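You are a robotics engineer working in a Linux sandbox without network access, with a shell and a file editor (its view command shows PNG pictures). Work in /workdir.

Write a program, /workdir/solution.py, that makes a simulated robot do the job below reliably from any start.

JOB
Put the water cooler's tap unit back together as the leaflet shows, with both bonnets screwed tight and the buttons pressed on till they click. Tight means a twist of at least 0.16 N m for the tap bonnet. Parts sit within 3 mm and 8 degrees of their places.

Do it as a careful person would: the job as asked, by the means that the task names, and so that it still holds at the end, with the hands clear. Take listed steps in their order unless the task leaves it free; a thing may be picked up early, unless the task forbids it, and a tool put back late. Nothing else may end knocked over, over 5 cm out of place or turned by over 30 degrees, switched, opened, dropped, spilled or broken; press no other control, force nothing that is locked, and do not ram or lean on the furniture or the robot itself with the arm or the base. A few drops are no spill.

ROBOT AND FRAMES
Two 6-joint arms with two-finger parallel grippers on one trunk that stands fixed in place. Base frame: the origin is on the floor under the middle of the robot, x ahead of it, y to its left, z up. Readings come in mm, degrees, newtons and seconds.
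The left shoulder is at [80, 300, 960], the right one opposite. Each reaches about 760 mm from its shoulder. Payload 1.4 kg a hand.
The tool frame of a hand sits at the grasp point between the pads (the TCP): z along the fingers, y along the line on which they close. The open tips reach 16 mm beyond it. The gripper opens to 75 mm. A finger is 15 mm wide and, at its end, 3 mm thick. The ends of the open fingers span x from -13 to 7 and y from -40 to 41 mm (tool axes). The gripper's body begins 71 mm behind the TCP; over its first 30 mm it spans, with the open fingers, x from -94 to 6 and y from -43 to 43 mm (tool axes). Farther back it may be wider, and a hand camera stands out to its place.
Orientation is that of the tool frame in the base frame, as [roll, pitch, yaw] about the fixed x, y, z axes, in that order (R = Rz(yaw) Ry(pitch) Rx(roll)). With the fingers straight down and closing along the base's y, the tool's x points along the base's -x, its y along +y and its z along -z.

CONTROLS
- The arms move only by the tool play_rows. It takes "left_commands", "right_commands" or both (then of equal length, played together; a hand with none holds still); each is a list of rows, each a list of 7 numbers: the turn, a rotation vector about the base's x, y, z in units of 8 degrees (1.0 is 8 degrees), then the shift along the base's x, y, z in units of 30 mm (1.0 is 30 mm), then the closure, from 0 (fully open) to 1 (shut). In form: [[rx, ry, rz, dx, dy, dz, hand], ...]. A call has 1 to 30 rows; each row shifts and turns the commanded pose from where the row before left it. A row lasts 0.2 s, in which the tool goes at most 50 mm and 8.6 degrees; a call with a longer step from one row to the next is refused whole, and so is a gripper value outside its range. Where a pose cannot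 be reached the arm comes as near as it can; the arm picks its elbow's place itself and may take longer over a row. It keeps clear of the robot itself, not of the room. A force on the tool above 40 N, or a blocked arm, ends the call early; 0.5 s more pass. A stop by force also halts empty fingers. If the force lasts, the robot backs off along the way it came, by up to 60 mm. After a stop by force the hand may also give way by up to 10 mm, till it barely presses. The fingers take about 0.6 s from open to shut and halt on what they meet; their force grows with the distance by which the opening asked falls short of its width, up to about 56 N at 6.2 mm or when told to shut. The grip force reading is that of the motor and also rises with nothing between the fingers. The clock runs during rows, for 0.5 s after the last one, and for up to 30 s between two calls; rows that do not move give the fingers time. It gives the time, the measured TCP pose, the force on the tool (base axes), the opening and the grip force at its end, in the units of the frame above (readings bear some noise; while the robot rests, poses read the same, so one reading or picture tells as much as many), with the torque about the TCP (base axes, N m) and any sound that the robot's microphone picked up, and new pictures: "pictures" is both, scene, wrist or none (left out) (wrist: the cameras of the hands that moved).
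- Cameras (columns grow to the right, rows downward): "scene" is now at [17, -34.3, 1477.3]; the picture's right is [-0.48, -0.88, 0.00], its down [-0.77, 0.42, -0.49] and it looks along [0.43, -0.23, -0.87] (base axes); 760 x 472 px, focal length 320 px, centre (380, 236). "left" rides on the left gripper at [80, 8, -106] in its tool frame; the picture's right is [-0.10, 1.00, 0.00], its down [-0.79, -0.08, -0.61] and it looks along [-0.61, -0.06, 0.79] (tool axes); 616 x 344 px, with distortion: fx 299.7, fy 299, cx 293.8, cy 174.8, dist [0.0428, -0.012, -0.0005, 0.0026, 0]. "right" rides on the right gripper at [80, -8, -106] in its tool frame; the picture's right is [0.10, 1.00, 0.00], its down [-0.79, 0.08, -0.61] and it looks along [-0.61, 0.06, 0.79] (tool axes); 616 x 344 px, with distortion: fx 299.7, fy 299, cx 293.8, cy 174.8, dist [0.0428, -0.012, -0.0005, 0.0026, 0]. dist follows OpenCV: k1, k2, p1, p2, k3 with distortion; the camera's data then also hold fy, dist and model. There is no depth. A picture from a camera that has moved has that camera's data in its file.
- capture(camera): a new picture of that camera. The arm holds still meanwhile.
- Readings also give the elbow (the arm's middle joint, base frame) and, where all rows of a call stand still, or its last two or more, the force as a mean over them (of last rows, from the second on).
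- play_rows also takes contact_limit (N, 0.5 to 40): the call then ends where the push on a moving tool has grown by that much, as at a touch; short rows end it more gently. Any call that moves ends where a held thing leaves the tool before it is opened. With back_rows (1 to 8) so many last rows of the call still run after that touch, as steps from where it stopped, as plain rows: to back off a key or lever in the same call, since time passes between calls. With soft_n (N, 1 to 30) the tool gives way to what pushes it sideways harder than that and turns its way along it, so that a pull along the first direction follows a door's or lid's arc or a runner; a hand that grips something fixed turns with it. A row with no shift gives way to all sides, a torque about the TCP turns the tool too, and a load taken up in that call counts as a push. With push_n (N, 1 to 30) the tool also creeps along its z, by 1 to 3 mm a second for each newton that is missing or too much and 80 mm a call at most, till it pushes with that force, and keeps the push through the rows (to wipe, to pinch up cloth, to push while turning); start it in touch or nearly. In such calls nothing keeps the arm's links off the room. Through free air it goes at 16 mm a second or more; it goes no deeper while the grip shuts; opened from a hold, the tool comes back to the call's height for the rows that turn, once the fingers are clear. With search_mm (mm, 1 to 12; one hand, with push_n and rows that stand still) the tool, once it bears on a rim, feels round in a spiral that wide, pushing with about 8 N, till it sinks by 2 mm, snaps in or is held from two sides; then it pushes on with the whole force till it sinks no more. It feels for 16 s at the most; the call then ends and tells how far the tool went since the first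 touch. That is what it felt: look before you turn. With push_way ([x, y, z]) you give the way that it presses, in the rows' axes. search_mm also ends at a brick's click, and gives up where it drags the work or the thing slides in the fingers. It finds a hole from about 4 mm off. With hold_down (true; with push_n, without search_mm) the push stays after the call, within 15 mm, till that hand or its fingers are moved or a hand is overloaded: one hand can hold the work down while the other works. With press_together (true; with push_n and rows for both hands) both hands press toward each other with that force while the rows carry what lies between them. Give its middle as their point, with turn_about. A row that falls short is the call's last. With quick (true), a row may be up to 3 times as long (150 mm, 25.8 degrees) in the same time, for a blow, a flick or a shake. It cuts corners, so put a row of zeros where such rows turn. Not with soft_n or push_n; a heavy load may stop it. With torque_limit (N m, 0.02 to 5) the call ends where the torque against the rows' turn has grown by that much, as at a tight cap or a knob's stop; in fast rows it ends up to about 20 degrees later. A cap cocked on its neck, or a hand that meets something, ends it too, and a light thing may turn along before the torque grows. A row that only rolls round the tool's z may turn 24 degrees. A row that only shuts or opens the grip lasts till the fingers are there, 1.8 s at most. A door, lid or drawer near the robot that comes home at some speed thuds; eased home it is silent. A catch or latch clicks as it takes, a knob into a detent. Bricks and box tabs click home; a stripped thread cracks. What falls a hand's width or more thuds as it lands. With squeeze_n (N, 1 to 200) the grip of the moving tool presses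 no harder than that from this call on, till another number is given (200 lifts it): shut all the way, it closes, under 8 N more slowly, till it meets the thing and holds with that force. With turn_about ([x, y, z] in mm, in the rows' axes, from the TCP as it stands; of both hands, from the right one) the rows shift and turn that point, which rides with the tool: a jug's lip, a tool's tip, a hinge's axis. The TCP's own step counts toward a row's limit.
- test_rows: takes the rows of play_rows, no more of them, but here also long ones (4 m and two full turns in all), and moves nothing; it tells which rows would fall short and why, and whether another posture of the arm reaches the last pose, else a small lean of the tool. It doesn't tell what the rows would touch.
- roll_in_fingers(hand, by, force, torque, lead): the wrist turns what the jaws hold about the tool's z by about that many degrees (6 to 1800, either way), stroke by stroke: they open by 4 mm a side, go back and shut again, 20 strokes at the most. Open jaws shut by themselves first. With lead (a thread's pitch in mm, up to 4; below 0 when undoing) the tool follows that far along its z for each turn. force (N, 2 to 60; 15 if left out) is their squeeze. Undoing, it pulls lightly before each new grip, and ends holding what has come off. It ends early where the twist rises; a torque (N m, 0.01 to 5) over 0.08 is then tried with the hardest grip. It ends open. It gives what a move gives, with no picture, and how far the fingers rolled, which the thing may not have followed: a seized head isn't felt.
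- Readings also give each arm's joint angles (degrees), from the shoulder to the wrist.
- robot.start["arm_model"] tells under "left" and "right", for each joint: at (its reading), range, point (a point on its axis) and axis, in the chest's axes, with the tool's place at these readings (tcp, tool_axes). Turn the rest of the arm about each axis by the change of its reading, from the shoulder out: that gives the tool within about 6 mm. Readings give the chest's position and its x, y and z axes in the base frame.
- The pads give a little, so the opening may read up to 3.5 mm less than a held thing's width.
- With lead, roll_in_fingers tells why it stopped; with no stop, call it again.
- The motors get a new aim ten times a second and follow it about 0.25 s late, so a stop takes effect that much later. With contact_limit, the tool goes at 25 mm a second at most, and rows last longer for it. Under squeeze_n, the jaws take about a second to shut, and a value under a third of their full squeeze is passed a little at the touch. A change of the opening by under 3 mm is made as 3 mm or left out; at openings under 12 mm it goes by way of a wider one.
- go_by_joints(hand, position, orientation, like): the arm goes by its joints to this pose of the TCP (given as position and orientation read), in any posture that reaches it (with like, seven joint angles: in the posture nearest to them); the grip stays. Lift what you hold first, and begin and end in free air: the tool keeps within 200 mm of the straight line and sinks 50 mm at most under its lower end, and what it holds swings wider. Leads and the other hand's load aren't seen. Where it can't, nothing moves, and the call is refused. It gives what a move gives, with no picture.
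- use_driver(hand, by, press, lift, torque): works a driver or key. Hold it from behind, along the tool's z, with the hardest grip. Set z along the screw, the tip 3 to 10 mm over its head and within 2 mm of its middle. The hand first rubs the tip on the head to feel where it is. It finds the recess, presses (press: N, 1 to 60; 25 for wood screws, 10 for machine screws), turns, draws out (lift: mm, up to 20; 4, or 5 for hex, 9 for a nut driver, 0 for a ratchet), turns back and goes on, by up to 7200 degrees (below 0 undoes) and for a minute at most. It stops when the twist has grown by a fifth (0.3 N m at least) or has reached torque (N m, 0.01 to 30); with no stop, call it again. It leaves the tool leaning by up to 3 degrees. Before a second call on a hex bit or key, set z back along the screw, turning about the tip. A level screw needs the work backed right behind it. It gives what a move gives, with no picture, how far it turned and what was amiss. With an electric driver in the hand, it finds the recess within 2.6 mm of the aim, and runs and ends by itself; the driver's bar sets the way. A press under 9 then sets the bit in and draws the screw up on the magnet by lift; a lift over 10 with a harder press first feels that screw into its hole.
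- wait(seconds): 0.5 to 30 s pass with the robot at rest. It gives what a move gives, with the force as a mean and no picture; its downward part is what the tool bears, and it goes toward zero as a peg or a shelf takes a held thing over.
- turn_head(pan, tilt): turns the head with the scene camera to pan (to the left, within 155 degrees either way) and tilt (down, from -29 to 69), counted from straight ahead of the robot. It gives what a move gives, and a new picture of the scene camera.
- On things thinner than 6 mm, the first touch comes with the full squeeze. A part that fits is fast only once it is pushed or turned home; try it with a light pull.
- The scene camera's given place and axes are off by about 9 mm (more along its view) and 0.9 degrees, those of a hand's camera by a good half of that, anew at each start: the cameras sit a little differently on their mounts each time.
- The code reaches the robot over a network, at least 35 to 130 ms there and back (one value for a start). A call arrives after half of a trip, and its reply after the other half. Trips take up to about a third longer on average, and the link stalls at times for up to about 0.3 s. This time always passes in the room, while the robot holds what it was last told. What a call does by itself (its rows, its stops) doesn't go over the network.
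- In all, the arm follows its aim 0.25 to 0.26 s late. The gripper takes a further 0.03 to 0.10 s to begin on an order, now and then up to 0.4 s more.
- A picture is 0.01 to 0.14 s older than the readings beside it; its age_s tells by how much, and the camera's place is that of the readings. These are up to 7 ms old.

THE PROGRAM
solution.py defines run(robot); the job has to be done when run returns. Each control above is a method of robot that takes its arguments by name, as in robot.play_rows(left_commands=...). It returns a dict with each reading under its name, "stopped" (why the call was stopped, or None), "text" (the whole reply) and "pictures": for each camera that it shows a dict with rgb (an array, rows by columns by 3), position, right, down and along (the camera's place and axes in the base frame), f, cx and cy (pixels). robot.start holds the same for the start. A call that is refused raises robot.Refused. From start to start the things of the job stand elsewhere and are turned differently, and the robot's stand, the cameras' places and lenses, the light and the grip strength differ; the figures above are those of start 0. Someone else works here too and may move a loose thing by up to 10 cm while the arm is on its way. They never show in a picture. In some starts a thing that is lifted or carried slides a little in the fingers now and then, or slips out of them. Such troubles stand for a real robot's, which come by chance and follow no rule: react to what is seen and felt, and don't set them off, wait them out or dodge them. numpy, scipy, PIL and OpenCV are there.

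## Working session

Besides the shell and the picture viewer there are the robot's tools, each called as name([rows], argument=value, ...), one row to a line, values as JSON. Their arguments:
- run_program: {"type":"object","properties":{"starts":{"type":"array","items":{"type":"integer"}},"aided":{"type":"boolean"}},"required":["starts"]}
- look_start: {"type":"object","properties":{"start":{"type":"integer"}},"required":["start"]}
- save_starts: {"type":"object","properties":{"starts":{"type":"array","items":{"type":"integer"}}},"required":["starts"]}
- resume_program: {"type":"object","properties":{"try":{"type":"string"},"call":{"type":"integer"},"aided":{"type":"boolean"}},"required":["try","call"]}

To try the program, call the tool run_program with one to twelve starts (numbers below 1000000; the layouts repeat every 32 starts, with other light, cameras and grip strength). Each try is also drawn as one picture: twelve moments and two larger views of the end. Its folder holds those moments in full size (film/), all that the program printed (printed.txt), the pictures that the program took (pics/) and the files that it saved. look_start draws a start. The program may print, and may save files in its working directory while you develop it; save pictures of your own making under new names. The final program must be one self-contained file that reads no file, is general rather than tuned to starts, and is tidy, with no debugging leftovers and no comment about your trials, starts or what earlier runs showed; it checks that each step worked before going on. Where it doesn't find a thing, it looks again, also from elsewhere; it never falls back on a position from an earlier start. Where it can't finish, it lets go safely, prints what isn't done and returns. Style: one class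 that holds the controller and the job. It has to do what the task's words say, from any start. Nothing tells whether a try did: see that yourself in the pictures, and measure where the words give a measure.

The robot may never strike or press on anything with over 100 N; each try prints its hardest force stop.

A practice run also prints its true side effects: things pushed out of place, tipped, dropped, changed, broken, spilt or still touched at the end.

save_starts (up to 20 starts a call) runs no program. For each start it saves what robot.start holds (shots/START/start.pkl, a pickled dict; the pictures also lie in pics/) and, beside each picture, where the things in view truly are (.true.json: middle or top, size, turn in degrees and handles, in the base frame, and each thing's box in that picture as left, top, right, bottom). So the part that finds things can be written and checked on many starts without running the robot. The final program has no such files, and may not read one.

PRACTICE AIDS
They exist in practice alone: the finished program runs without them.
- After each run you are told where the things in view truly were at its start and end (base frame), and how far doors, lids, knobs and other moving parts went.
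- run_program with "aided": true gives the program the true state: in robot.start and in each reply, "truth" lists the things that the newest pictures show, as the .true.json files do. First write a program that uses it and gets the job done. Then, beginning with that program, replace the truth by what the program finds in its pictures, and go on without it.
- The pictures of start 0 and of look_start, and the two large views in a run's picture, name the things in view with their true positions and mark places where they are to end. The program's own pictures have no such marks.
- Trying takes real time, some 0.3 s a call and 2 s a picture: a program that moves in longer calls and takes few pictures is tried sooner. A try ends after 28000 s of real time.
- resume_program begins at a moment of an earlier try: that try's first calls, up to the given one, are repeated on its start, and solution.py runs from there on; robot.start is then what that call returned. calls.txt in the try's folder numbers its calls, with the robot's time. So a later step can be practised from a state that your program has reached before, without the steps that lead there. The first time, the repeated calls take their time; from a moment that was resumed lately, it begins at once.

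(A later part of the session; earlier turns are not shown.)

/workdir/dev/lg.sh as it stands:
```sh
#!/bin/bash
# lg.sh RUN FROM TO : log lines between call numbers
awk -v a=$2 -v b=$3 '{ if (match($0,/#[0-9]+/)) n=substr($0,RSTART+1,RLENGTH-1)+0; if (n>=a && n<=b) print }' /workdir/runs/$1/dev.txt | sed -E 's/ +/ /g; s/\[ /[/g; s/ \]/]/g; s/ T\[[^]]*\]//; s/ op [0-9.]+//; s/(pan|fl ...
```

```bash
cd /workdir && dev/lg.sh 027_start36 310 320 130; echo; dev/lg.sh 027_start36 440 482 130 | head -40; echo; dev/lg.sh 027_start36 1066 1106 130; echo; dev/lg.sh 027_start36 1220 1300 130 | grep -E "press|HOME|!#|nudge"
```

```text
 nudge #310 [-0.6 -0.1 -0.2 0.8 0.5 1.] h 5.3 F[1.8 0.4 0.9]
 nudge #311 [-0.5 -0.1 -0.2 0.1 0.6 -2.8] h 3.5 F[0.4 0.4 -0.6]
 nudge #312 [-0.8 -0.3 -0. 0.1 0.2 -3.] h 2.0 F[-2.3 -1.1 -0.2]
 nudge #313 [-0.7 -0.2 -0.2 0.1 0.2 -3.] h 2.0 F[-3.1 -1. 1.3]
 nudge #314 [-0.8 -0.2 0.1 0. 0.5 -3.7] h 1.7 F[-1. -0.4 1.5]
 press 6 h 0.6 F[1. 0.5 7.] 
 !#316 stopped in row 6 (right hand): the arm was blocked; the commanded pose is now the measured one
 press 10 h 2.7 F[0.9 -0.4 0.2] 
 #319 L un89 se27 R un82 se99 @right [0.3 -52.7 167.8] ax[0.4 -1.1] y20.0 d[0.5 -0.7 0.7] t6
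 HOME seal behind [0.4 0.3] above [1.8 1.7] 
 > leave_seated #319

 #441 L un99 sp68 @mat [93.4 316.2 0.2] ax[0. 0.] y0.8 d[0.3 -0.6 0.7] t0
 settle 3 [0.3 1.1 0.1 0.1 -0.2 -0.5] 
 #449 L un99 sp92 @left [84.1 315.8 51.3] ax[-1.6 0.5] y0.5 d[0.8 -0.9 -0.2] t0
 > mate #449
 travel left False [586.9 34.2 1014.] 0s
 #452 L un87 sp95 @left [-0.4 53.1 235.7] ax[1.2 -0.8] y-20.3 d[1.1 -0.5 0.3] t3
 #457 L un87 pl94 sp83 R un88 pl90 sp59 @left [1.6 51.9 233.5] ax[0.4 -0.3] y-19.8 d[1.9 -0.5 0.1] t3
 settle 8 [0. 0.4 -0.1 -1.5 0.7 -4.3] FAIL
 #467 L un90 pl87 sp97 R un88 pl92 sp61 @left [2.6 50.8 238.8] ax[-0.2 -0.] y-19.9 d[1.9 -0.6 0.3] t2
 settle 8 [0. 0.6 -0.2 -0.6 0.3 -14.3] FAIL
 nudge #476 [0.2 1.1 -0.3 -0.5 -0.1 -8.3] h 59.1 F[1.6 -1.1 0.]
 nudge #477 [0.7 1.6 -0.6 -0.8 0.4 -10.8] h 65.4 F[0.2 1.1 0.5]
 > feel #477
 nudge #478 [-11.9 -22.2 -0.5 63.3 -33.3 137.5] h -72.1 F[-1.3 0.2 5.7]
 #481 L un88 sp69 R un89 pl88 sp50 @left [-60.3 83.8 122.2] ax[21. -11.2] y-18.7 d[1. -0.2 -2.] t27
 NOTHOME spring behind [-60.5 -60.5] above [-71.7 -72.2] @unit [1. 52. 177.1] ax[0.1 0.1] y0.0 d[0.2 -0.2 0.5] t0
 TROUBLE #481 the way with the spring is blocked
 > lay_down #481

 #1069 L bl84 blue @mat [160.6 235. -0.] ax[0. 0.] y-0.3 d[0.5 -1.2 0.3] t0
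 #1071 L bl73 bl83 blue @mat [159.9 235. 0.] ax[0. 0.] y-0.2 d[-0.2 -1.2 0.4] t0
 settle 3 [0.4 0.5 0.6 -1. -0.3 0.5] 
 #1076 L bl86 blue @mat [159.6 234. 0.] ax[0. 0.] y-0.1 d[-0.5 -2.2 0.4] t0
 settle 5 [1.2 1.3 0.6 -0.2 -2.9 -2.1] FAIL
 TROUBLE #1084 the fingers missed the blue button
 PLAN blue button 1 left grasp 8 lean 56 rating 13.6 to [0. 52.1 221.3] [0. 0. 1.] 2s
 > take #1087
 #1091 L bl84 blue @mat [159.7 233.3 -0.] ax[0. 0.] y-0.2 d[2.7 1.1 0.3] t0
 settle 1 [0.3 -0.5 0.3 0.8 0.1 1.6] 
 #1094 L bl83 blue @mat [160. 232.3 -0.] ax[0. 0.] y-0.5 d[3. 0.1 0.3] t0
 settle 5 [0.1 1.1 -0.1 -2.4 -5. -1.5] FAIL
 #1101 L bl89 blue @mat [159.1 231.6 -0.] ax[0. 0.] y-0.6 d[2.1 -0.6 0.3] t0
 settle 5 [-0.6 0.8 -1.2 -2.8 -7.3 -3.] FAIL
 TROUBLE #1106 the hand did not reach the blue button
 PLAN blue button 1 left grasp 8 lean 56 rating 10.7 to [0. 52.1 221.3] [0. 0. 1.] 2s

 nudge #1225 [-0.1 -1.8 5.5 0.4 1.2 3.8] h 3.2 F[-1.3 0.2 0.8]
 nudge #1226 [-0.6 -1.3 6.4 -0.5 1.9 -3.8] h 2.8 F[-3.1 0.9 1.4]
 nudge #1227 [-1.1 -0.6 7.1 -1.3 1.6 -4.] h 2.4 F[-0.8 -0.3 3.7]
 press 7 h -1.8 F[1.1 0.3 7.2] 
 !#1229 stopped in row 6 (left hand): the arm was blocked; the commanded pose is now the measured one
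 press 11 h 3.6 F[-2.3 1.3 3.5] 
 !#1230 stopped in row 6 (left hand): the arm was blocked; the commanded pose is now the measured one
 press 14 h 1.9 F[-2.6 1.7 4.4] 
 !#1231 stopped in row 6 (left hand): the arm was blocked; the commanded pose is now the measured one
 press 17 h -0.1 F[-2.9 1.1 4.4] 
 NOTHOME button behind [1.2 1.5] above [2. 2.] @unit [0.3 51.7 177.1] ax[-0.1 0.1] y-0.0 d[0.4 -1.9 -0.4] t3
 nudge #1286 [-0.7 1.6 -17.1 -0.1 0.3 -0.6] h 6.5 F[-0.9 0. -0.7]
 nudge #1287 [-1.2 1.4 -16.7 0.4 0.2 0.9] h 1.2 F[-0.1 0.8 1.]
 nudge #1288 [-1. 2.1 -16.7 -0.4 0.1 -1.8] h 0.8 F[0.8 -0.2 2.7]
 nudge #1289 [-0.9 2.1 -16.8 -0.6 0.1 -2.9] h 0.9 F[-1.1 -0.4 1.7]
 !#1290 heard: snap
 press 7 h -3.3 F[-2.4 0.2 5.9] snap
 HOME button behind [0.2 0.1] above [0.6 0.5] @unit [0.5 52. 177.1] ax[-0.1 0.1] y-0.0 d[1.1 -0.4 -0.4] t2
```

```bash
cd /workdir && ls && wc -l src/*.py dev/*.py && cat src/a_geom.py src/b_models.py
```

```text
all_starts.txt
dev
pics
runs
shots
solution.py
src
start0
tools_list.py
   356 src/a_geom.py
   208 src/b_models.py
    74 src/b_models_dev.py
   281 src/c_see.py
   240 src/d_move.py
   140 src/e_find.py
   157 src/e_plan.py
   517 src/f_job.py
    61 dev/ba.py
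    42 dev/ba2.py
    26 dev/base0.py
    58 dev/base1.py
     6 dev/build.py
    52 dev/bundle.py
    18 dev/det.py
    10 dev/ed.py
    43 dev/edg.py
    43 dev/kin.py
    31 dev/lash.py
    19 dev/lash2.py
    49 dev/layouts.py
    28 dev/lib.py
    22 dev/mont.py
    16 dev/om.py
    20 dev/room.py
    24 dev/sfm.py
    34 dev/surv.py
    21 dev/why.py
   131 dev/x_dev.py
    16 dev/x_e1.py
    31 dev/x_grip.py
     3 dev/x_run.py
    24 dev/x_settle.py
  2801 total
"""Reassembles the tap unit of a water cooler with two soft arms and their cameras.

Lengths are in mm, angles in radians unless a name says otherwise, poses are 4 x 4 matrices.
"""
from itertools import product
from types import SimpleNamespace

import cv2
import numpy as np
from scipy.spatial import ConvexHull
from scipy.spatial.transform import Rotation

DEG = np.pi / 180
X, Y, Z = np.eye(3)
HANDS = ('left', 'right')
TABLE = 740.0


# ---------------------------------------------------------------- poses

def skew(v):
    return np.array([[0, -v[2], v[1]], [v[2], 0, -v[0]], [-v[1], v[0], 0]])


def turn(vector):
    """Pose that turns by a rotation vector."""
    angle, out = np.linalg.norm(vector), np.eye(4)
    if angle > 1e-12:
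        k = skew(vector) / angle
        out[:3, :3] += np.sin(angle) * k + (1 - np.cos(angle)) * k @ k
    return out


def shift(x=0, y=0, z=0):
    out = np.eye(4)
    out[:3, 3] = x, y, z
    return out


def pose(rotation, position):
    out = shift(*position)
    out[:3, :3] = rotation[:3, :3]
    return out


def inverse(frame):
    return pose(frame[:3, :3].T, -frame[:3, 3] @ frame[:3, :3])


def carry(frame, points):
    return np.asarray(points) @ frame[:3, :3].T + frame[:3, 3]


def rotation_vector(frame):
    return Rotation.from_matrix(frame[:3, :3]).as_rotvec()


def unit(v):
    return v / np.maximum(np.linalg.norm(v, axis=-1, keepdims=True), 1e-9)


def wrap(angle):
    return (angle + np.pi) % (2 * np.pi) - np.pi


def azimuth(v):
    return np.arctan2(v[1], v[0])


def tool_axes(heading, lean, roll=0.0):
    """Tool that points down, leant forward by lean along heading, then rolled about itself."""
    return turn(Z * heading) @ turn(Y * (np.pi - lean)) @ turn(Z * roll)


# ---------------------------------------------------------------- the arm

JOINT_AXES = np.array([Z, Y, Y, Y, X, Z])
LINKS = np.array([[0, 0, 0], [20, 0, 0], [0, 0, 264], [-60, 0, 245], [0, 0, 74], [0, 0, 0]])
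WRIST_TO_TCP = np.array([44.0, 0, 166.2])
JOINT_LOW = np.array([-140, -85, 22, -86, -84, -115]) * DEG
JOINT_HIGH = np.array([140, 115, 170, 86, 84, 115]) * DEG


def forward(base, joints):
    """Frames of the six joints, then that of the tool."""
    frames = [shift(*base)]
    for link, axis, angle in zip(LINKS, JOINT_AXES, joints):
        frames.append(frames[-1] @ pose(turn(axis * angle), link))
    return np.array(frames[1:] + [frames[-1] @ shift(*WRIST_TO_TCP)])


def joint_twists(frames, about):
    """Turn and shift of a point on the tool per radian of each joint, as columns."""
    axes = np.einsum('jab,jb->ja', frames[:6, :3, :3], JOINT_AXES)
    return np.vstack([axes.T, np.cross(axes, about - frames[:6, :3, 3]).T])


def backward(base, tool):
    """Joint angles for a tool pose, elbow up; NaN where it is out of reach."""
    wrist = carry(tool, -WRIST_TO_TCP) - base
    heading = azimuth(wrist)
    axes = turn(-Z * heading) @ tool
    pitch = np.arctan2(axes[0, 2], axes[2, 2]) % (2 * np.pi)
    out = np.hypot(*wrist[:2]) - LINKS[1, 0] - LINKS[4, 2] * np.sin(pitch)
    up = wrist[2] - LINKS[4, 2] * np.cos(pitch)
    upper, fore = np.linalg.norm(LINKS[2:4], axis=1)
    cosine = (out ** 2 + up ** 2 - upper ** 2 - fore ** 2) / (2 * upper * fore)
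    if abs(cosine) > 1:
        return np.full(6, np.nan)
    bend = np.arccos(cosine)
    shoulder = np.arctan2(out, up) - np.arctan2(fore * np.sin(bend), upper + fore * cosine)
    elbow = bend - np.arctan2(LINKS[3, 0], LINKS[3, 2])
    return np.array([heading, shoulder, elbow, pitch - shoulder - elbow,
                     -np.arcsin(np.clip(axes[1, 2], -1, 1)), np.arctan2(axes[1, 0], axes[1, 1])])


def slack(joints):
    """Angle left to the nearest joint limit; below zero for an impossible posture."""
    return np.nan_to_num(np.minimum(joints - JOINT_LOW, JOINT_HIGH - joints), nan=-1).min()


# ---------------------------------------------------------------- shapes

def ring(radius, z, sides=24):
    angle = np.arange(sides) * 2 * np.pi / sides
    return np.column_stack([np.cos(angle) * radius * 1.005, np.sin(angle) * radius * 1.005,
                            np.full(sides, z)])


def lathe(*profile, sides=24):
    """Corners of a round piece given as (radius, height) pairs."""
    return np.vstack([ring(radius, z, sides) for radius, z in profile])


def oblong(x, y, z, corner=0.0):
    """Outline of a level rectangle over the ranges x and y, with round corners."""
    points = []
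    for quarter, (i, j) in enumerate(((1, 1), (0, 1), (0, 0), (1, 0))):
        for angle in (quarter + np.linspace(0, 1, 4 if corner else 1)) * np.pi / 2:
            points.append([x[i] + corner * (np.cos(angle) + 1 - 2 * i),
                           y[j] + corner * (np.sin(angle) + 1 - 2 * j), z])
    return np.array(points, float)


def block(x, y, z, corner=0.0):
    return np.vstack([oblong(x, y, level, corner) for level in z])


def soft_block(x, y, z, radius):
    """Corners of a box whose edges are all rounded."""
    levels = []
    for angle in np.linspace(0, np.pi / 2, 4):
        inset, rise = radius * (1 - np.cos(angle)), radius * (1 - np.sin(angle))
        levels.append(block((x[0] + inset, x[1] - inset), (y[0] + inset, y[1] - inset),
                            (z[0] + rise, z[1] - rise), radius - inset + 0.01))
    return np.vstack(levels)


def closed(line):
    return np.vstack([line, line[:1]])


def convex(corners):
    hull, middle = ConvexHull(corners), (corners.min(0) + corners.max(0)) / 2
    return SimpleNamespace(corners=corners, hull=hull, planes=np.unique(hull.equations.round(4), axis=0),
                           middle=middle, radius=np.linalg.norm(corners - middle, axis=1).max())


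def shape(solids, lines=(), blanks=(), walls=None):
    """Model of convex solids, which show edges, marked lines, and blanks, which show none.

    A hollow thing gives the walls that really take up room and hide other things.
    """
    pieces, ends, faces, first = [convex(corners) for corners in [*solids, *blanks]], [], [], 0
    for piece in pieces[:len(solids)]:
        planes = piece.hull.equations
        for k, near in enumerate(piece.hull.neighbors.T):
            real = (near > np.arange(len(near))) & ((planes * planes[near])[:, :3].sum(1) < 0.9999)
            ends.append(np.delete(piece.hull.simplices, k, axis=1)[real] + first)
            faces.append(np.stack([planes[real], planes[near[real]]], axis=1))
        first += len(piece.corners)
    for line in lines:
        ends.append(np.arange(len(line) - 1)[:, None] + [first, first + 1])
        faces.append(np.tile([0, 0, 0, 1.0], (len(line) - 1, 2, 1)))
        first += len(line)
    corners, faces = np.vstack([*solids, *lines, *blanks]), np.vstack(faces)
    middle = (corners.min(0) + corners.max(0)) / 2
    return SimpleNamespace(pieces=pieces, walls=[convex(wall) for wall in walls] if walls else pieces,
                           corners=corners, ends=np.vstack(ends), faces=faces, middle=middle,
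                           sharp=(faces[:, 0, :3] * faces[:, 1, :3]).sum(1) < 0.65,
                           radius=np.linalg.norm(corners - middle, axis=1).max())


def skin(pieces, spacing):
    """Points spread over the surface of convex pieces."""
    points = []
    for piece in pieces:
        for a, b, c in piece.corners[piece.hull.simplices]:
            count = int(2 * max(np.linalg.norm([a - b, b - c, c - a], axis=1)) / spacing) + 1
            u, v = np.mgrid[:count + 1, :count + 1].reshape(2, -1, 1) / count
            points.append((a + u * (b - a) + v * (c - a))[(u + v)[:, 0] < 1.001])
    points = np.vstack(points)
    points = points[np.argsort(-np.linalg.norm(points - points.mean(0), axis=1))]
    return points[np.unique(np.floor(points / spacing).astype(int), axis=0, return_index=True)[1]]


def bounds(frame, corners):
    """Obstacle round the corners: its inverse pose, half sizes and the radius of its upright edges."""
    middle, half = (corners.min(0) + corners.max(0)) / 2, np.ptp(corners, axis=0) / 2
    is_round = np.linalg.norm((corners - middle)[:, :2], axis=1).max() < 1.05 * half[:2].min()
    return np.r_[inverse(frame @ shift(*middle))[:3].ravel(), half, half[:2].min() * is_round]


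def distances(obstacles, points):
    """Signed distance from each obstacle to each point."""
    back, corner = obstacles[:, :12].reshape(-1, 3, 4), obstacles[:, 15:]
    x, y, z = (np.abs(back[..., :3] @ points.T + back[..., 3:]) - obstacles[:, 12:15, None]).swapaxes(0, 1)
    x, y = x + corner, y + corner
    flat = np.hypot(x.clip(0), y.clip(0)) + np.maximum(x, y).clip(max=0) - corner
    return np.hypot(flat.clip(0), z.clip(0)) + np.maximum(flat, z).clip(max=0)


def hidden(pieces, eye, points, margin):
    """Which points the pieces, grown by margin, hide from the eye."""
    out, rays = np.zeros(len(points), bool), eye - points
    length = np.maximum((rays ** 2).sum(1), 1e-9)
    for piece in pieces:
        along = np.clip(((piece.middle - points) * rays).sum(1) / length, 0, 1)
        miss = np.linalg.norm(points + along[:, None] * rays - piece.middle, axis=1)
        near = np.flatnonzero((miss < piece.radius + margin) & ~out)
        if len(near):
            height = points[near] @ piece.planes[:, :3].T + piece.planes[:, 3] - margin
            rate = rays[near] @ piece.planes[:, :3].T
            crossing = -height / np.where(np.abs(rate) < 1e-9, 1e-9, rate)
            enter = np.where(rate <= -1e-9, crossing, 0).max(1).clip(0)
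            leave = np.where(rate <= -1e-9, 1, crossing).min(1).clip(max=1)
            out[near] = enter < leave
    return out


# ---------------------------------------------------------------- pictures

def camera_pose(picture):
    axes = np.array([picture['right'], picture['down'], picture['along']], float).T
    return pose(Rotation.from_matrix(axes).as_matrix(), picture['position'])


def lens_of(picture):
    return SimpleNamespace(focal=np.array([picture['f'], picture.get('fy', picture['f'])]),
                           centre=np.array([picture['cx'], picture['cy']]),
                           dist=np.array(picture.get('dist', np.zeros(5)), float),
                           size=np.array(picture['rgb'].shape[1::-1]))


def bend_rays(lens, flat):
    x, y = flat.T
    k1, k2, p1, p2, k3 = lens.dist
    r2 = np.minimum(x * x + y * y, 2.5)
    radial = 1 + r2 * (k1 + r2 * (k2 + r2 * k3))
    return np.column_stack([x * radial + 2 * p1 * x * y + p2 * (r2 + 2 * x * x),
                            y * radial + p1 * (r2 + 2 * y * y) + 2 * p2 * x * y])


def project(lens, points):
    """Pixels of points given in the camera's frame."""
    flat = np.clip(points[:, :2] / np.maximum(points[:, 2:], 1), -5, 5)
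    return bend_rays(lens, flat) * lens.focal + lens.centre


def rays_of(lens, pixels):
    seen = (np.reshape(pixels, (-1, 2)) - lens.centre) / lens.focal
    flat = seen.copy()
    for _ in range(5):
        flat += seen - bend_rays(lens, flat)
    return np.column_stack([flat, np.ones(len(flat))])


def in_picture(lens, pixels, border):
    return ((pixels > border) & (pixels < lens.size - 1 - border)).all(-1)


def sample(image, pixels):
    grid = pixels.astype(np.float32).reshape(len(pixels), -1, 2)
    values = cv2.remap(image, grid, None, cv2.INTER_LINEAR, borderMode=cv2.BORDER_REPLICATE)
    return values.reshape(pixels.shape[:-1] + image.shape[2:])


def outline(model, lens, placed, spacing):
    """Points along the edges that a model shows to a camera, with the edges' directions."""
    eye = inverse(placed)[:3, 3]
    front = model.faces[..., :3] @ eye + model.faces[..., 3] > 0
    rim = front[:, 0] != front[:, 1]
    edges = np.flatnonzero(rim | (model.sharp & front.all(1)))
    start, end = model.corners[model.ends[edges].T]
    depth = np.maximum(np.linalg.norm((start + end) / 2 - eye, axis=1), 40)
    across = np.linalg.norm(np.cross(end - start, unit((start + end) / 2 - eye)), axis=1)
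    steps = np.r_[0, np.cumsum(across * lens.focal[0] / depth / spacing)]
    marks = np.arange(0.5, steps[-1])
    which = np.searchsorted(steps, marks) - 1
    share = (marks - steps[which]) / np.diff(steps)[which]
    points = start[which] + share[:, None] * (end - start)[which]
    way = unit(end - start)[which]
    outward = model.faces[edges[which], :, :3].sum(1) * rim[edges[which], None]
    way[(np.cross(way, points - eye) * outward).sum(1) < 0] *= -1
    return SimpleNamespace(points=points, way=way, rim=rim[edges[which]], edge=edges[which], share=share)


def subset(record, keep):
    return SimpleNamespace(**{name: value[keep] for name, value in vars(record).items()})


def pixel_rates(lens, camera, points):
    """How the pixels of world points move with a twist (turn about the origin, shift)."""
    local = carry(inverse(camera), points)
    rates = np.zeros((len(points), 2, 3))
    rates[:, 0, 0] = rates[:, 1, 1] = 1
    rates[:, :, 2] = -local[:, :2] / local[:, 2:]
    rates = (rates * lens.focal[:, None] / local[:, 2, None, None]) @ camera[:3, :3].T
    return np.concatenate([np.cross(points[:, None], rates), rates], axis=2)


def edge_image(rgb):
    """Picture in which changes of hue count for more than shadows, scaled by its grain."""
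    image = cv2.GaussianBlur(rgb.astype(np.float32), (0, 0), 0.6)
    red, green, blue = cv2.split(image)
    image = cv2.merge([(red + green + blue) / 3, 0.8 * (red - green), 0.6 * (blue - (red + green) / 2)])
    grain = np.median(np.linalg.norm(image[:, 2:] - image[:, :-2], axis=2))
    return image / max(grain, 1.0)


def find_edges(image, pixels, normals, reach):
    """Offset along each normal to the likeliest edge within reach, and that edge's strength."""
    steps = np.arange(-np.ceil(reach) - 1.5, np.ceil(reach) + 1.6, 0.5)
    tangents = normals[:, ::-1] * [1, -1]
    grid = (pixels[:, None, None] + steps[:, None, None] * normals[:, None, None]
            + np.array([-1.2, 0, 1.2])[:, None] * tangents[:, None, None])
    profile = sample(image, grid).mean(2)
    slope, steps = np.linalg.norm(profile[:, 4:] - profile[:, :-4], axis=2), steps[2:-2]
    before, here, after = slope[:, :-2], slope[:, 1:-1], slope[:, 2:]
    merit = (here >= before) * (here > after) * np.sqrt(here) * np.exp(-0.7 * (steps[1:-1] / reach) ** 2)
    rows, best = np.arange(len(pixels)), merit.argmax(1)
    before, here, after = before[rows, best], here[rows, best], after[rows, best]
    offset = steps[1:-1][best] + 0.25 * (after - before) / np.maximum(2 * here - before - after, 1e-6)
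    found = merit[rows, best] > 0
    return np.where(found, offset, 0), here * found


def edge_maps(image):
    """For eight directions, how clearly an edge with that normal runs through each pixel."""
    dx, dy = (cv2.Sobel(image, cv2.CV_32F, *order) / 4 for order in ((1, 0), (0, 1)))
    a, b = (cv2.GaussianBlur(v.sum(2), (0, 0), 0.8) for v in (dx * dx - dy * dy, 2 * dx * dy))
    power = cv2.GaussianBlur((dx * dx + dy * dy).sum(2), (0, 0), 0.8)
    clear = np.hypot(a, b) + 1e-6
    strength = clear / (power + 2.0) * power ** 0.25 / (power ** 0.25 + 1)
    return [strength * np.maximum((a * np.cos(t) + b * np.sin(t)) / clear, 0).astype(np.float32) ** 2
            for t in np.arange(8, dtype=np.float32) * np.float32(np.pi / 4)]


# ---------------------------------------------------------------- models
# A thing's origin is the middle of its foot, z up. The unit's origin is under its pan's middle,
# x towards its back wall.

TAP_SPACING, TAP_TOP = 52.1, 178.0


def finger_shape(side):
    outer = np.array([[6.3, 0.6, 15.9], [7.3, 2.2, 12.4], [5.9, 7.7, -9.6], [6.5, 9.7, -17.6],
                      [6.3, 16.3, -32.6], [6.3, 21, -43.6]])
    inner = np.array([[-2.2, 0, 15.6], [-7.4, 0, 12.4], [-20.7, 0.2, -2.6], [-34.7, 1.25, -17.6],
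                      [-46.5, 2, -30.6], [-52, 2.6, -35.6]])
    cuts = np.stack([outer, inner, outer * [1, 0, 1] + inner * Y, inner + 2.5 * Y], axis=1)
    blanks = [np.vstack(cuts[:3]), np.vstack(cuts[2:]),
              np.vstack([cuts[5], block((-94, 6.5), (2, 25.5), (-71, -53))])]
    return shape([], [np.vstack([outer[::-1], inner]) * [1, side, 1]], [b * [1, side, 1] for b in blanks])


def unit_shape():
    solids = [soft_block((-48.3, 81.7), (-100, 100), (-20, 12.2), 3.3),
              soft_block((46, 80.2), (-95.3, 95.3), (0, 168.1), 6)]
    lines = [oblong((-29.8, 29.8), (-85.8, 85.8), 17.8), oblong((-33.9, 33.9), (-89.9, 89.9), 17.8)]
    blanks = []
    for side in (1, -1):
        tap = shift(y=side * TAP_SPACING)
        solids += [carry(tap, lathe((13, 151.9), (13.3, TAP_TOP))),
                   carry(tap, lathe((4.1, 131.9), (6.5, 153), sides=16))]
        lines += [carry(tap, ring(9.3, TAP_TOP)), carry(tap, ring(13.1, 159))]
        blanks.append(carry(tap @ shift(z=160) @ turn(Y * np.pi / 2), lathe((6.5, 12), (6.5, 48), sides=8)))
    return shape(solids, [closed(line) for line in lines], blanks)


def pan_shape():
    walls = [block((-29, 29), (-85, 85), (0, 2))]
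    for side in (1, -1):
        walls += [block((26.7 * side, 29 * side), (-85, 85), (0, 23.5)),
                  block((-29, 29), (82.7 * side, 85 * side), (0, 23.5))]
    body = np.vstack([oblong((-28.3, 28.3), (-84.2, 84.2), 0, 4.5), oblong((-29, 29), (-85, 85), 23.5, 4.5)])
    return shape([body, lathe((12.8, 3), (12.8, 6.8))], [closed(oblong((-26.7, 26.7), (-82.7, 82.7), 23.5, 3))], walls=walls)


def grille_shape():
    slots = [oblong((-18.9, 18.9), (side * (18 + 9 * k) - 1.85, side * (18 + 9 * k) + 1.85), 9)
             for k in range(7) for side in (1, -1)]
    lines = [closed(line) for line in [ring(6, 9), oblong((-29.1, 29.1), (-85.2, 85.2), 9, 5.3), *slots]]
    return shape([], lines, [block((-29, 29), (-85, 85), (5, 9), 5.3), block((-25.3, 25.3), (-81.3, 81.3), (0, 5))])


FINGERS = [finger_shape(side) for side in (1, -1)]
PALM = shape([block((-94, 6), (-37, 37), (-91, -66)), block((-87, -1), (-43, 43), (-91, -71)),
              block((-93, -70), (-15, 15), (-109, -91)), lathe((28, -150), (28, -91), sides=12) - 44 * X])
STALK = shape([block((-17, 72), (-12, 12), (-126, -115)),
               np.array([[x, y, z] for x, z in ((80, -103), (98, -118), (85, -134), (67, -120)) for y in (-21, 21)], float)])
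UNIT = unit_shape()
MAT = shape([], [closed(oblong((-223.5, 91.5), (-380, 380), 0))])
SHAPES = {
    'pan': pan_shape(),
    'float': shape([lathe((10.9, 0), (10.9, 13.6)), lathe((5, 13), (5, 21.2), (3.5, 23.7), sides=16)]),
    'grille': grille_shape(),
    'seal': shape([lathe((7.4, 0), (8.7, 2), (9.05, 21.8))], [closed(ring(3.35, 21.8))]),
    'plunger': shape([lathe((8.55, 11), (8.55, 14.9)), lathe((3.5, 14), (3.5, 50.2), (2.3, 52.9), sides=16),
                      lathe((1.9, 0), (2.9, 2.6), (2.9, 12), sides=16)]),
    'spring': shape([lathe((5.8, -0.2), (6.35, 1), (6.35, 16), (5.5, 17.3))]),
    'bonnet': shape([lathe((17.3, 0), (17.3, 41.7), (14.7, 46), sides=32)],
                    [closed(ring(14.4, 0)), closed(ring(4.2, 46))]),
    'button': shape([lathe((12.85, 0), (12.8, 13.1), (11.25, 15), (5, 16.7))]),
}

# Balls that cover the arm up to the gripper: joint, centre in that joint's frame, radius.
ARM_BALLS = np.array([[1, 0, 0, z, 48] for z in range(0, 265, 44)]
                     + [[2, -min(z, 60), 0, z, 40] for z in range(35, 246, 35)]
                     + [[3, -50, 0, 35, 38], [3, -55, 0, 74, 42], [4, 0, 0, -5, 42], [4, 0, 0, 30, 30]], float)
MOUNT_PLATE = shape([block((-200, 172), (-405, 405), (798, 864))])
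HEAD_POST = block((-60, 60), (-45, 45), (860, 1500))
TABLE_TOP = block((-260, 400), (-1500, 1500), (-60, 0))
# Kept clear, in the mat's frame: the wall, the leaflet and its stand, the next workplaces.
SURROUNDINGS = [(np.eye(4), block((285, 400), (-1500, 1500), (0, 900))),
                (np.eye(4), block((100, 300), (-213, 213), (0, 100))),
                (shift(98, 0, 100) @ turn(Y * 29 * DEG), block((0, 120), (-214, 214), (0, 306))),
                (np.eye(4), block((-110, 60), (455, 1200), (0, 205))),
                (np.eye(4), block((-260, 300), (440, 1200), (0, 15))),
                (np.eye(4), block((-260, 58), (-1200, -447), (0, 135))),
                (np.eye(4), block((90, 300), (-1200, -490), (0, 400)))]
# Sockets, pegs and rails that belong to the mat.
SURROUNDINGS += [(shift(26, y), lathe((8, 0), (8, 12))) for y in (-235, 235)]
SURROUNDINGS += [(shift(-52, y), lathe((4, 0), (4, 6))) for y in (-166, 166)]
SURROUNDINGS += [(shift(0, y), block((-200, -117), (-4, 4), (0, 10))) for y in (-55, -156)]


def arm_balls(frames):
    joints = frames[ARM_BALLS[:, 0].astype(int)]
    return np.einsum('nab,nb->na', joints[:, :3, :3], ARM_BALLS[:, 1:4]) + joints[:, :3, 3]


# The joints read wrong by about this much, but such that the tool's place is right in one posture.
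JOINT_ERROR = np.array([0.6, 1.0, 0.7, 3.5, 2.5, 2.5]) * DEG
TRUED_POSTURE = np.array([0, 20, 85, 75, 0, 0]) * DEG
HAND_MASS_CENTRE = np.array([-44, 0, -110])
FLEX = np.array([0, 0, 0, 0.007, 0.007, 0.007]) * DEG
DRIFT = np.array([0.12, 0.12, 0.12, 0.25, 0.3, 0.25]) * DEG
STIFFNESS = np.array([80, 80, 80, 10, 10, 10]) * 1000.0
FRICTION = np.array([0.22, 0.55, 0.45, 0.36, 0.3, 0.3]) * DEG
# Free play to either side, which the arm's weight takes up in all but the first joint.
BACKLASH = np.array([0.135, 0.03, 0, 0, 0, 0]) * DEG


def grasp(spot, lean, width, spin=0.0, depth=11.0, merit=0.0):
    """Tool pose in a part's frame, leant by lean degrees, with the fingers reaching down to spot."""
    frame = tool_axes(spin * DEG, lean * DEG) @ shift(z=-depth)
    frame[:3, 3] += np.array(spot) - Z * carry(frame, FINGERS[0].pieces[0].corners)[:, 2].min()
    return SimpleNamespace(hold=frame, width=width, lean=lean, merit=merit)


def round_grasps(low, width, leans, best):
    return [grasp((0, 0, low), lean, width, merit=-abs(lean - best) / 10) for lean in leans]


def crosswise_grasps(height, width, leans):
    """Grasps with the pads on a round part's axis, by which it can be taken when it lies."""
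    return [SimpleNamespace(hold=shift(z=height) @ tool_axes(0, lean * DEG) @ shift(z=-11), width=width, lean=lean, merit=-4)
            for lean in leans]


def endwise_grasps(length):
    """Grasps of a lying part by its two ends."""
    return [SimpleNamespace(hold=shift(z=length / 2) @ turn(X * side * np.pi / 2) @ shift(z=-depth), width=length, lean=0,
                            merit=-depth / 2) for side in (1, -1) for depth in (8, 15)]


FALLEN_LEANS = (65, 90, 115, 140, -50, -70, -90, -115)
LEANS = (-20, 0, 15, 25, 35, 42, 48, 53)
SIDE_LEANS = (-52, -45, -35, -20, 0, 20, 35, 45, 52)
GRASPS = {
    'pan': [grasp((x, 83.8, 12), lean, 2.3) for x in (-12, 0) for lean in SIDE_LEANS]
    + [grasp((-27.8, y, 12), lean, 2.3, 90) for y in (-68, -40, 0, 40, 68) for lean in SIDE_LEANS],
    'float': round_grasps(14.5, 10, LEANS, 50),
    'grille': [grasp((0, y, 4.8), lean, 58, 90) for y in (0, 30, 55, 73) for lean in SIDE_LEANS],
    'seal': round_grasps(14.5, 18, LEANS, 40) + crosswise_grasps(18, 18, FALLEN_LEANS),
    'plunger': round_grasps(32, 7, LEANS + (65,), 40) + crosswise_grasps(30, 7, FALLEN_LEANS),
    'spring': round_grasps(6, 12.7, LEANS, 40) + crosswise_grasps(11, 12.7, FALLEN_LEANS),
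    'bonnet': [grasp((0, 0, 18), lean, 34.6, depth=7, merit=-abs(lean - 70) / 20)
               for lean in (*range(40, 141, 10), *range(-140, -39, 10))] + endwise_grasps(46),
    'button': round_grasps(3, 25.6, LEANS, 40) + round_grasps(7, 25.6, (56,), 20) + crosswise_grasps(8, 25.6, FALLEN_LEANS),
}
# Height of each part's foot in the unit, and how far it sinks from first touch to there.
SEATS = {'pan': (12.2, 6), 'float': (16.2, 3), 'grille': (31, 6), 'seal': (166, 12), 'plunger': (177, 11),
         'spring': (192, 38), 'bonnet': (169, 62), 'button': (221.3, 9)}
PAD = np.array([0, 0, 11.0])
TILTS = {'pan': (10, 14, 18, 23), 'float': (9, 13, 17), 'grille': (10, 14, 18, 23)}
BANKS = {'float': 10, 'grille': 3.5, 'seal': 10, 'plunger': 8, 'spring': 10, 'bonnet': 8, 'button': 12}
SQUEEZE = {'pan': 200, 'float': 20, 'grille': 200, 'seal': 20, 'plunger': 25, 'spring': 12, 'bonnet': 200, 'button': 200}


def resting(kind, tilt, lift=0.0):
    """Pose of a part that lies over the origin with its axis tilted by so many degrees."""
    frame = turn(Y * tilt * DEG) @ shift(*-SHAPES[kind].middle)
    return shift(z=lift - carry(frame, SHAPES[kind].corners)[:, 2].min()) @ frame


# How the parts are laid out, then how else they can come to lie.
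RESTS = {'pan': [resting('pan', 0), resting('pan', 180)],
         'float': [resting('float', tilt) for tilt in (0, 90, 125)],
         'grille': [resting('grille', 0, 10), resting('grille', 0), resting('grille', 180)],
         'seal': [resting('seal', tilt) for tilt in (0, 90, 180)],
         'plunger': [resting('plunger', tilt) for tilt in (0, 98)],
         'spring': [resting('spring', tilt) for tilt in (0, 90)],
         'bonnet': [resting('bonnet', tilt) for tilt in (90, 0, 180)],
         'button': [resting('button', tilt) for tilt in (0, 90, 180)]}
# Colours as logarithms against the mat's (brightness, red, blue), and how far the hues may stray.
COLOURS = {'pan': (-1.12, 0.37, -0.15, 0.13), 'grille': (0.28, 0.36, -0.18, 0.13), 'bonnet': (-0.88, 0.33, -0.14, 0.13),
           'float': (-0.66, 1.6, -0.95, 0.3), 'seal': (-0.74, 0.97, -1.33, 0.28), 'blue button': (-0.24, -0.1, 0.58, 0.2),
           'grey button': (0.24, 0.35, -0.16, 0.11), 'plunger': (0.18, 0.38, -0.32, 0.14), 'spring': (-0.18, 0.26, -0.11, 0.14)}
PARTS = ('blue button', 'seal', 'seal', 'float', 'grille', 'pan', 'bonnet', 'bonnet', 'plunger', 'plunger',
         'grey button', 'spring', 'spring')
TABLE_EDGE = -238.0
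CELL = 2.0
CHART = np.dstack(np.broadcast_arrays(*np.mgrid[-270:270:CELL, -500:500:CELL], 14.0))


def chart_cell(point):
    return tuple(((point - CHART[0, 0])[:2] / CELL).astype(int).clip(0, np.array(CHART.shape[:2]) - 1))


# The leaflet's steps: the part and its tap (1 is cold, on the left; 0 is the drip tray).
STEPS = [('pan', 0), ('float', 0), ('grille', 0), *product(('seal', 'plunger', 'spring', 'bonnet'), (1, -1)),
         ('blue button', 1), ('grey button', -1)]
GUIDES = {'float': 'pan', 'grille': 'pan', 'spring': 'plunger', 'bonnet': 'plunger', 'button': 'plunger'}
SURVEY_SPOTS = [(-150, 120), (-140, 330), (80, 300), (20, 170)]
SPARE_SPOTS = [(-60, 0), (-200, 0), (-200, 250), (-60, 400), (-60, 250), (150, 330), (40, 130)]
GAP = 5.0
STROKE_OPENING = 48.0


def seat(kind, side):
    """A part's final pose in the unit's frame."""
    return shift(0, side * TAP_SPACING, SEATS[kind][0])


# Pushes that bring a part home (N); how far above its seat it may be let go; how far off it may then sit.
TUCKS = {'pan': 1.7, 'float': 0.7, 'grille': 1.4}
PRESSES = {'seal': (6, 10), 'plunger': (6,), 'bonnet': (4,), 'button': (7, 11, 14, 17)}
ENTERED = {'pan': 2.8, 'float': 1.6, 'grille': 3, 'seal': 10.6, 'plunger': 8, 'spring': 3, 'bonnet': 5.6, 'button': 4}
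FEELS = [(0, 0), (-1.5, 0), (0, 1.3), (1.5, 0), (0, -1.3), (-3, 0), (-1.5, 1.8), (1.5, 1.8), (3, 0), (1.5, -1.8), (-1.5, -1.8), (0, 0)]
HOME = {'pan': 3.5, 'float': 2, 'grille': 4, 'seal': 3, 'plunger': 3, 'spring': 6, 'bonnet': 7.7}
SITS = {'pan': (2.8, 1.8, 3), 'float': (2.8, 1.6, 6), 'grille': (2.8, 1.8, 3), 'seal': (3, 3, 12), 'plunger': (3, 3, 8),
        'spring': (4, 4, 15), 'button': (3, 3, 9)}
```

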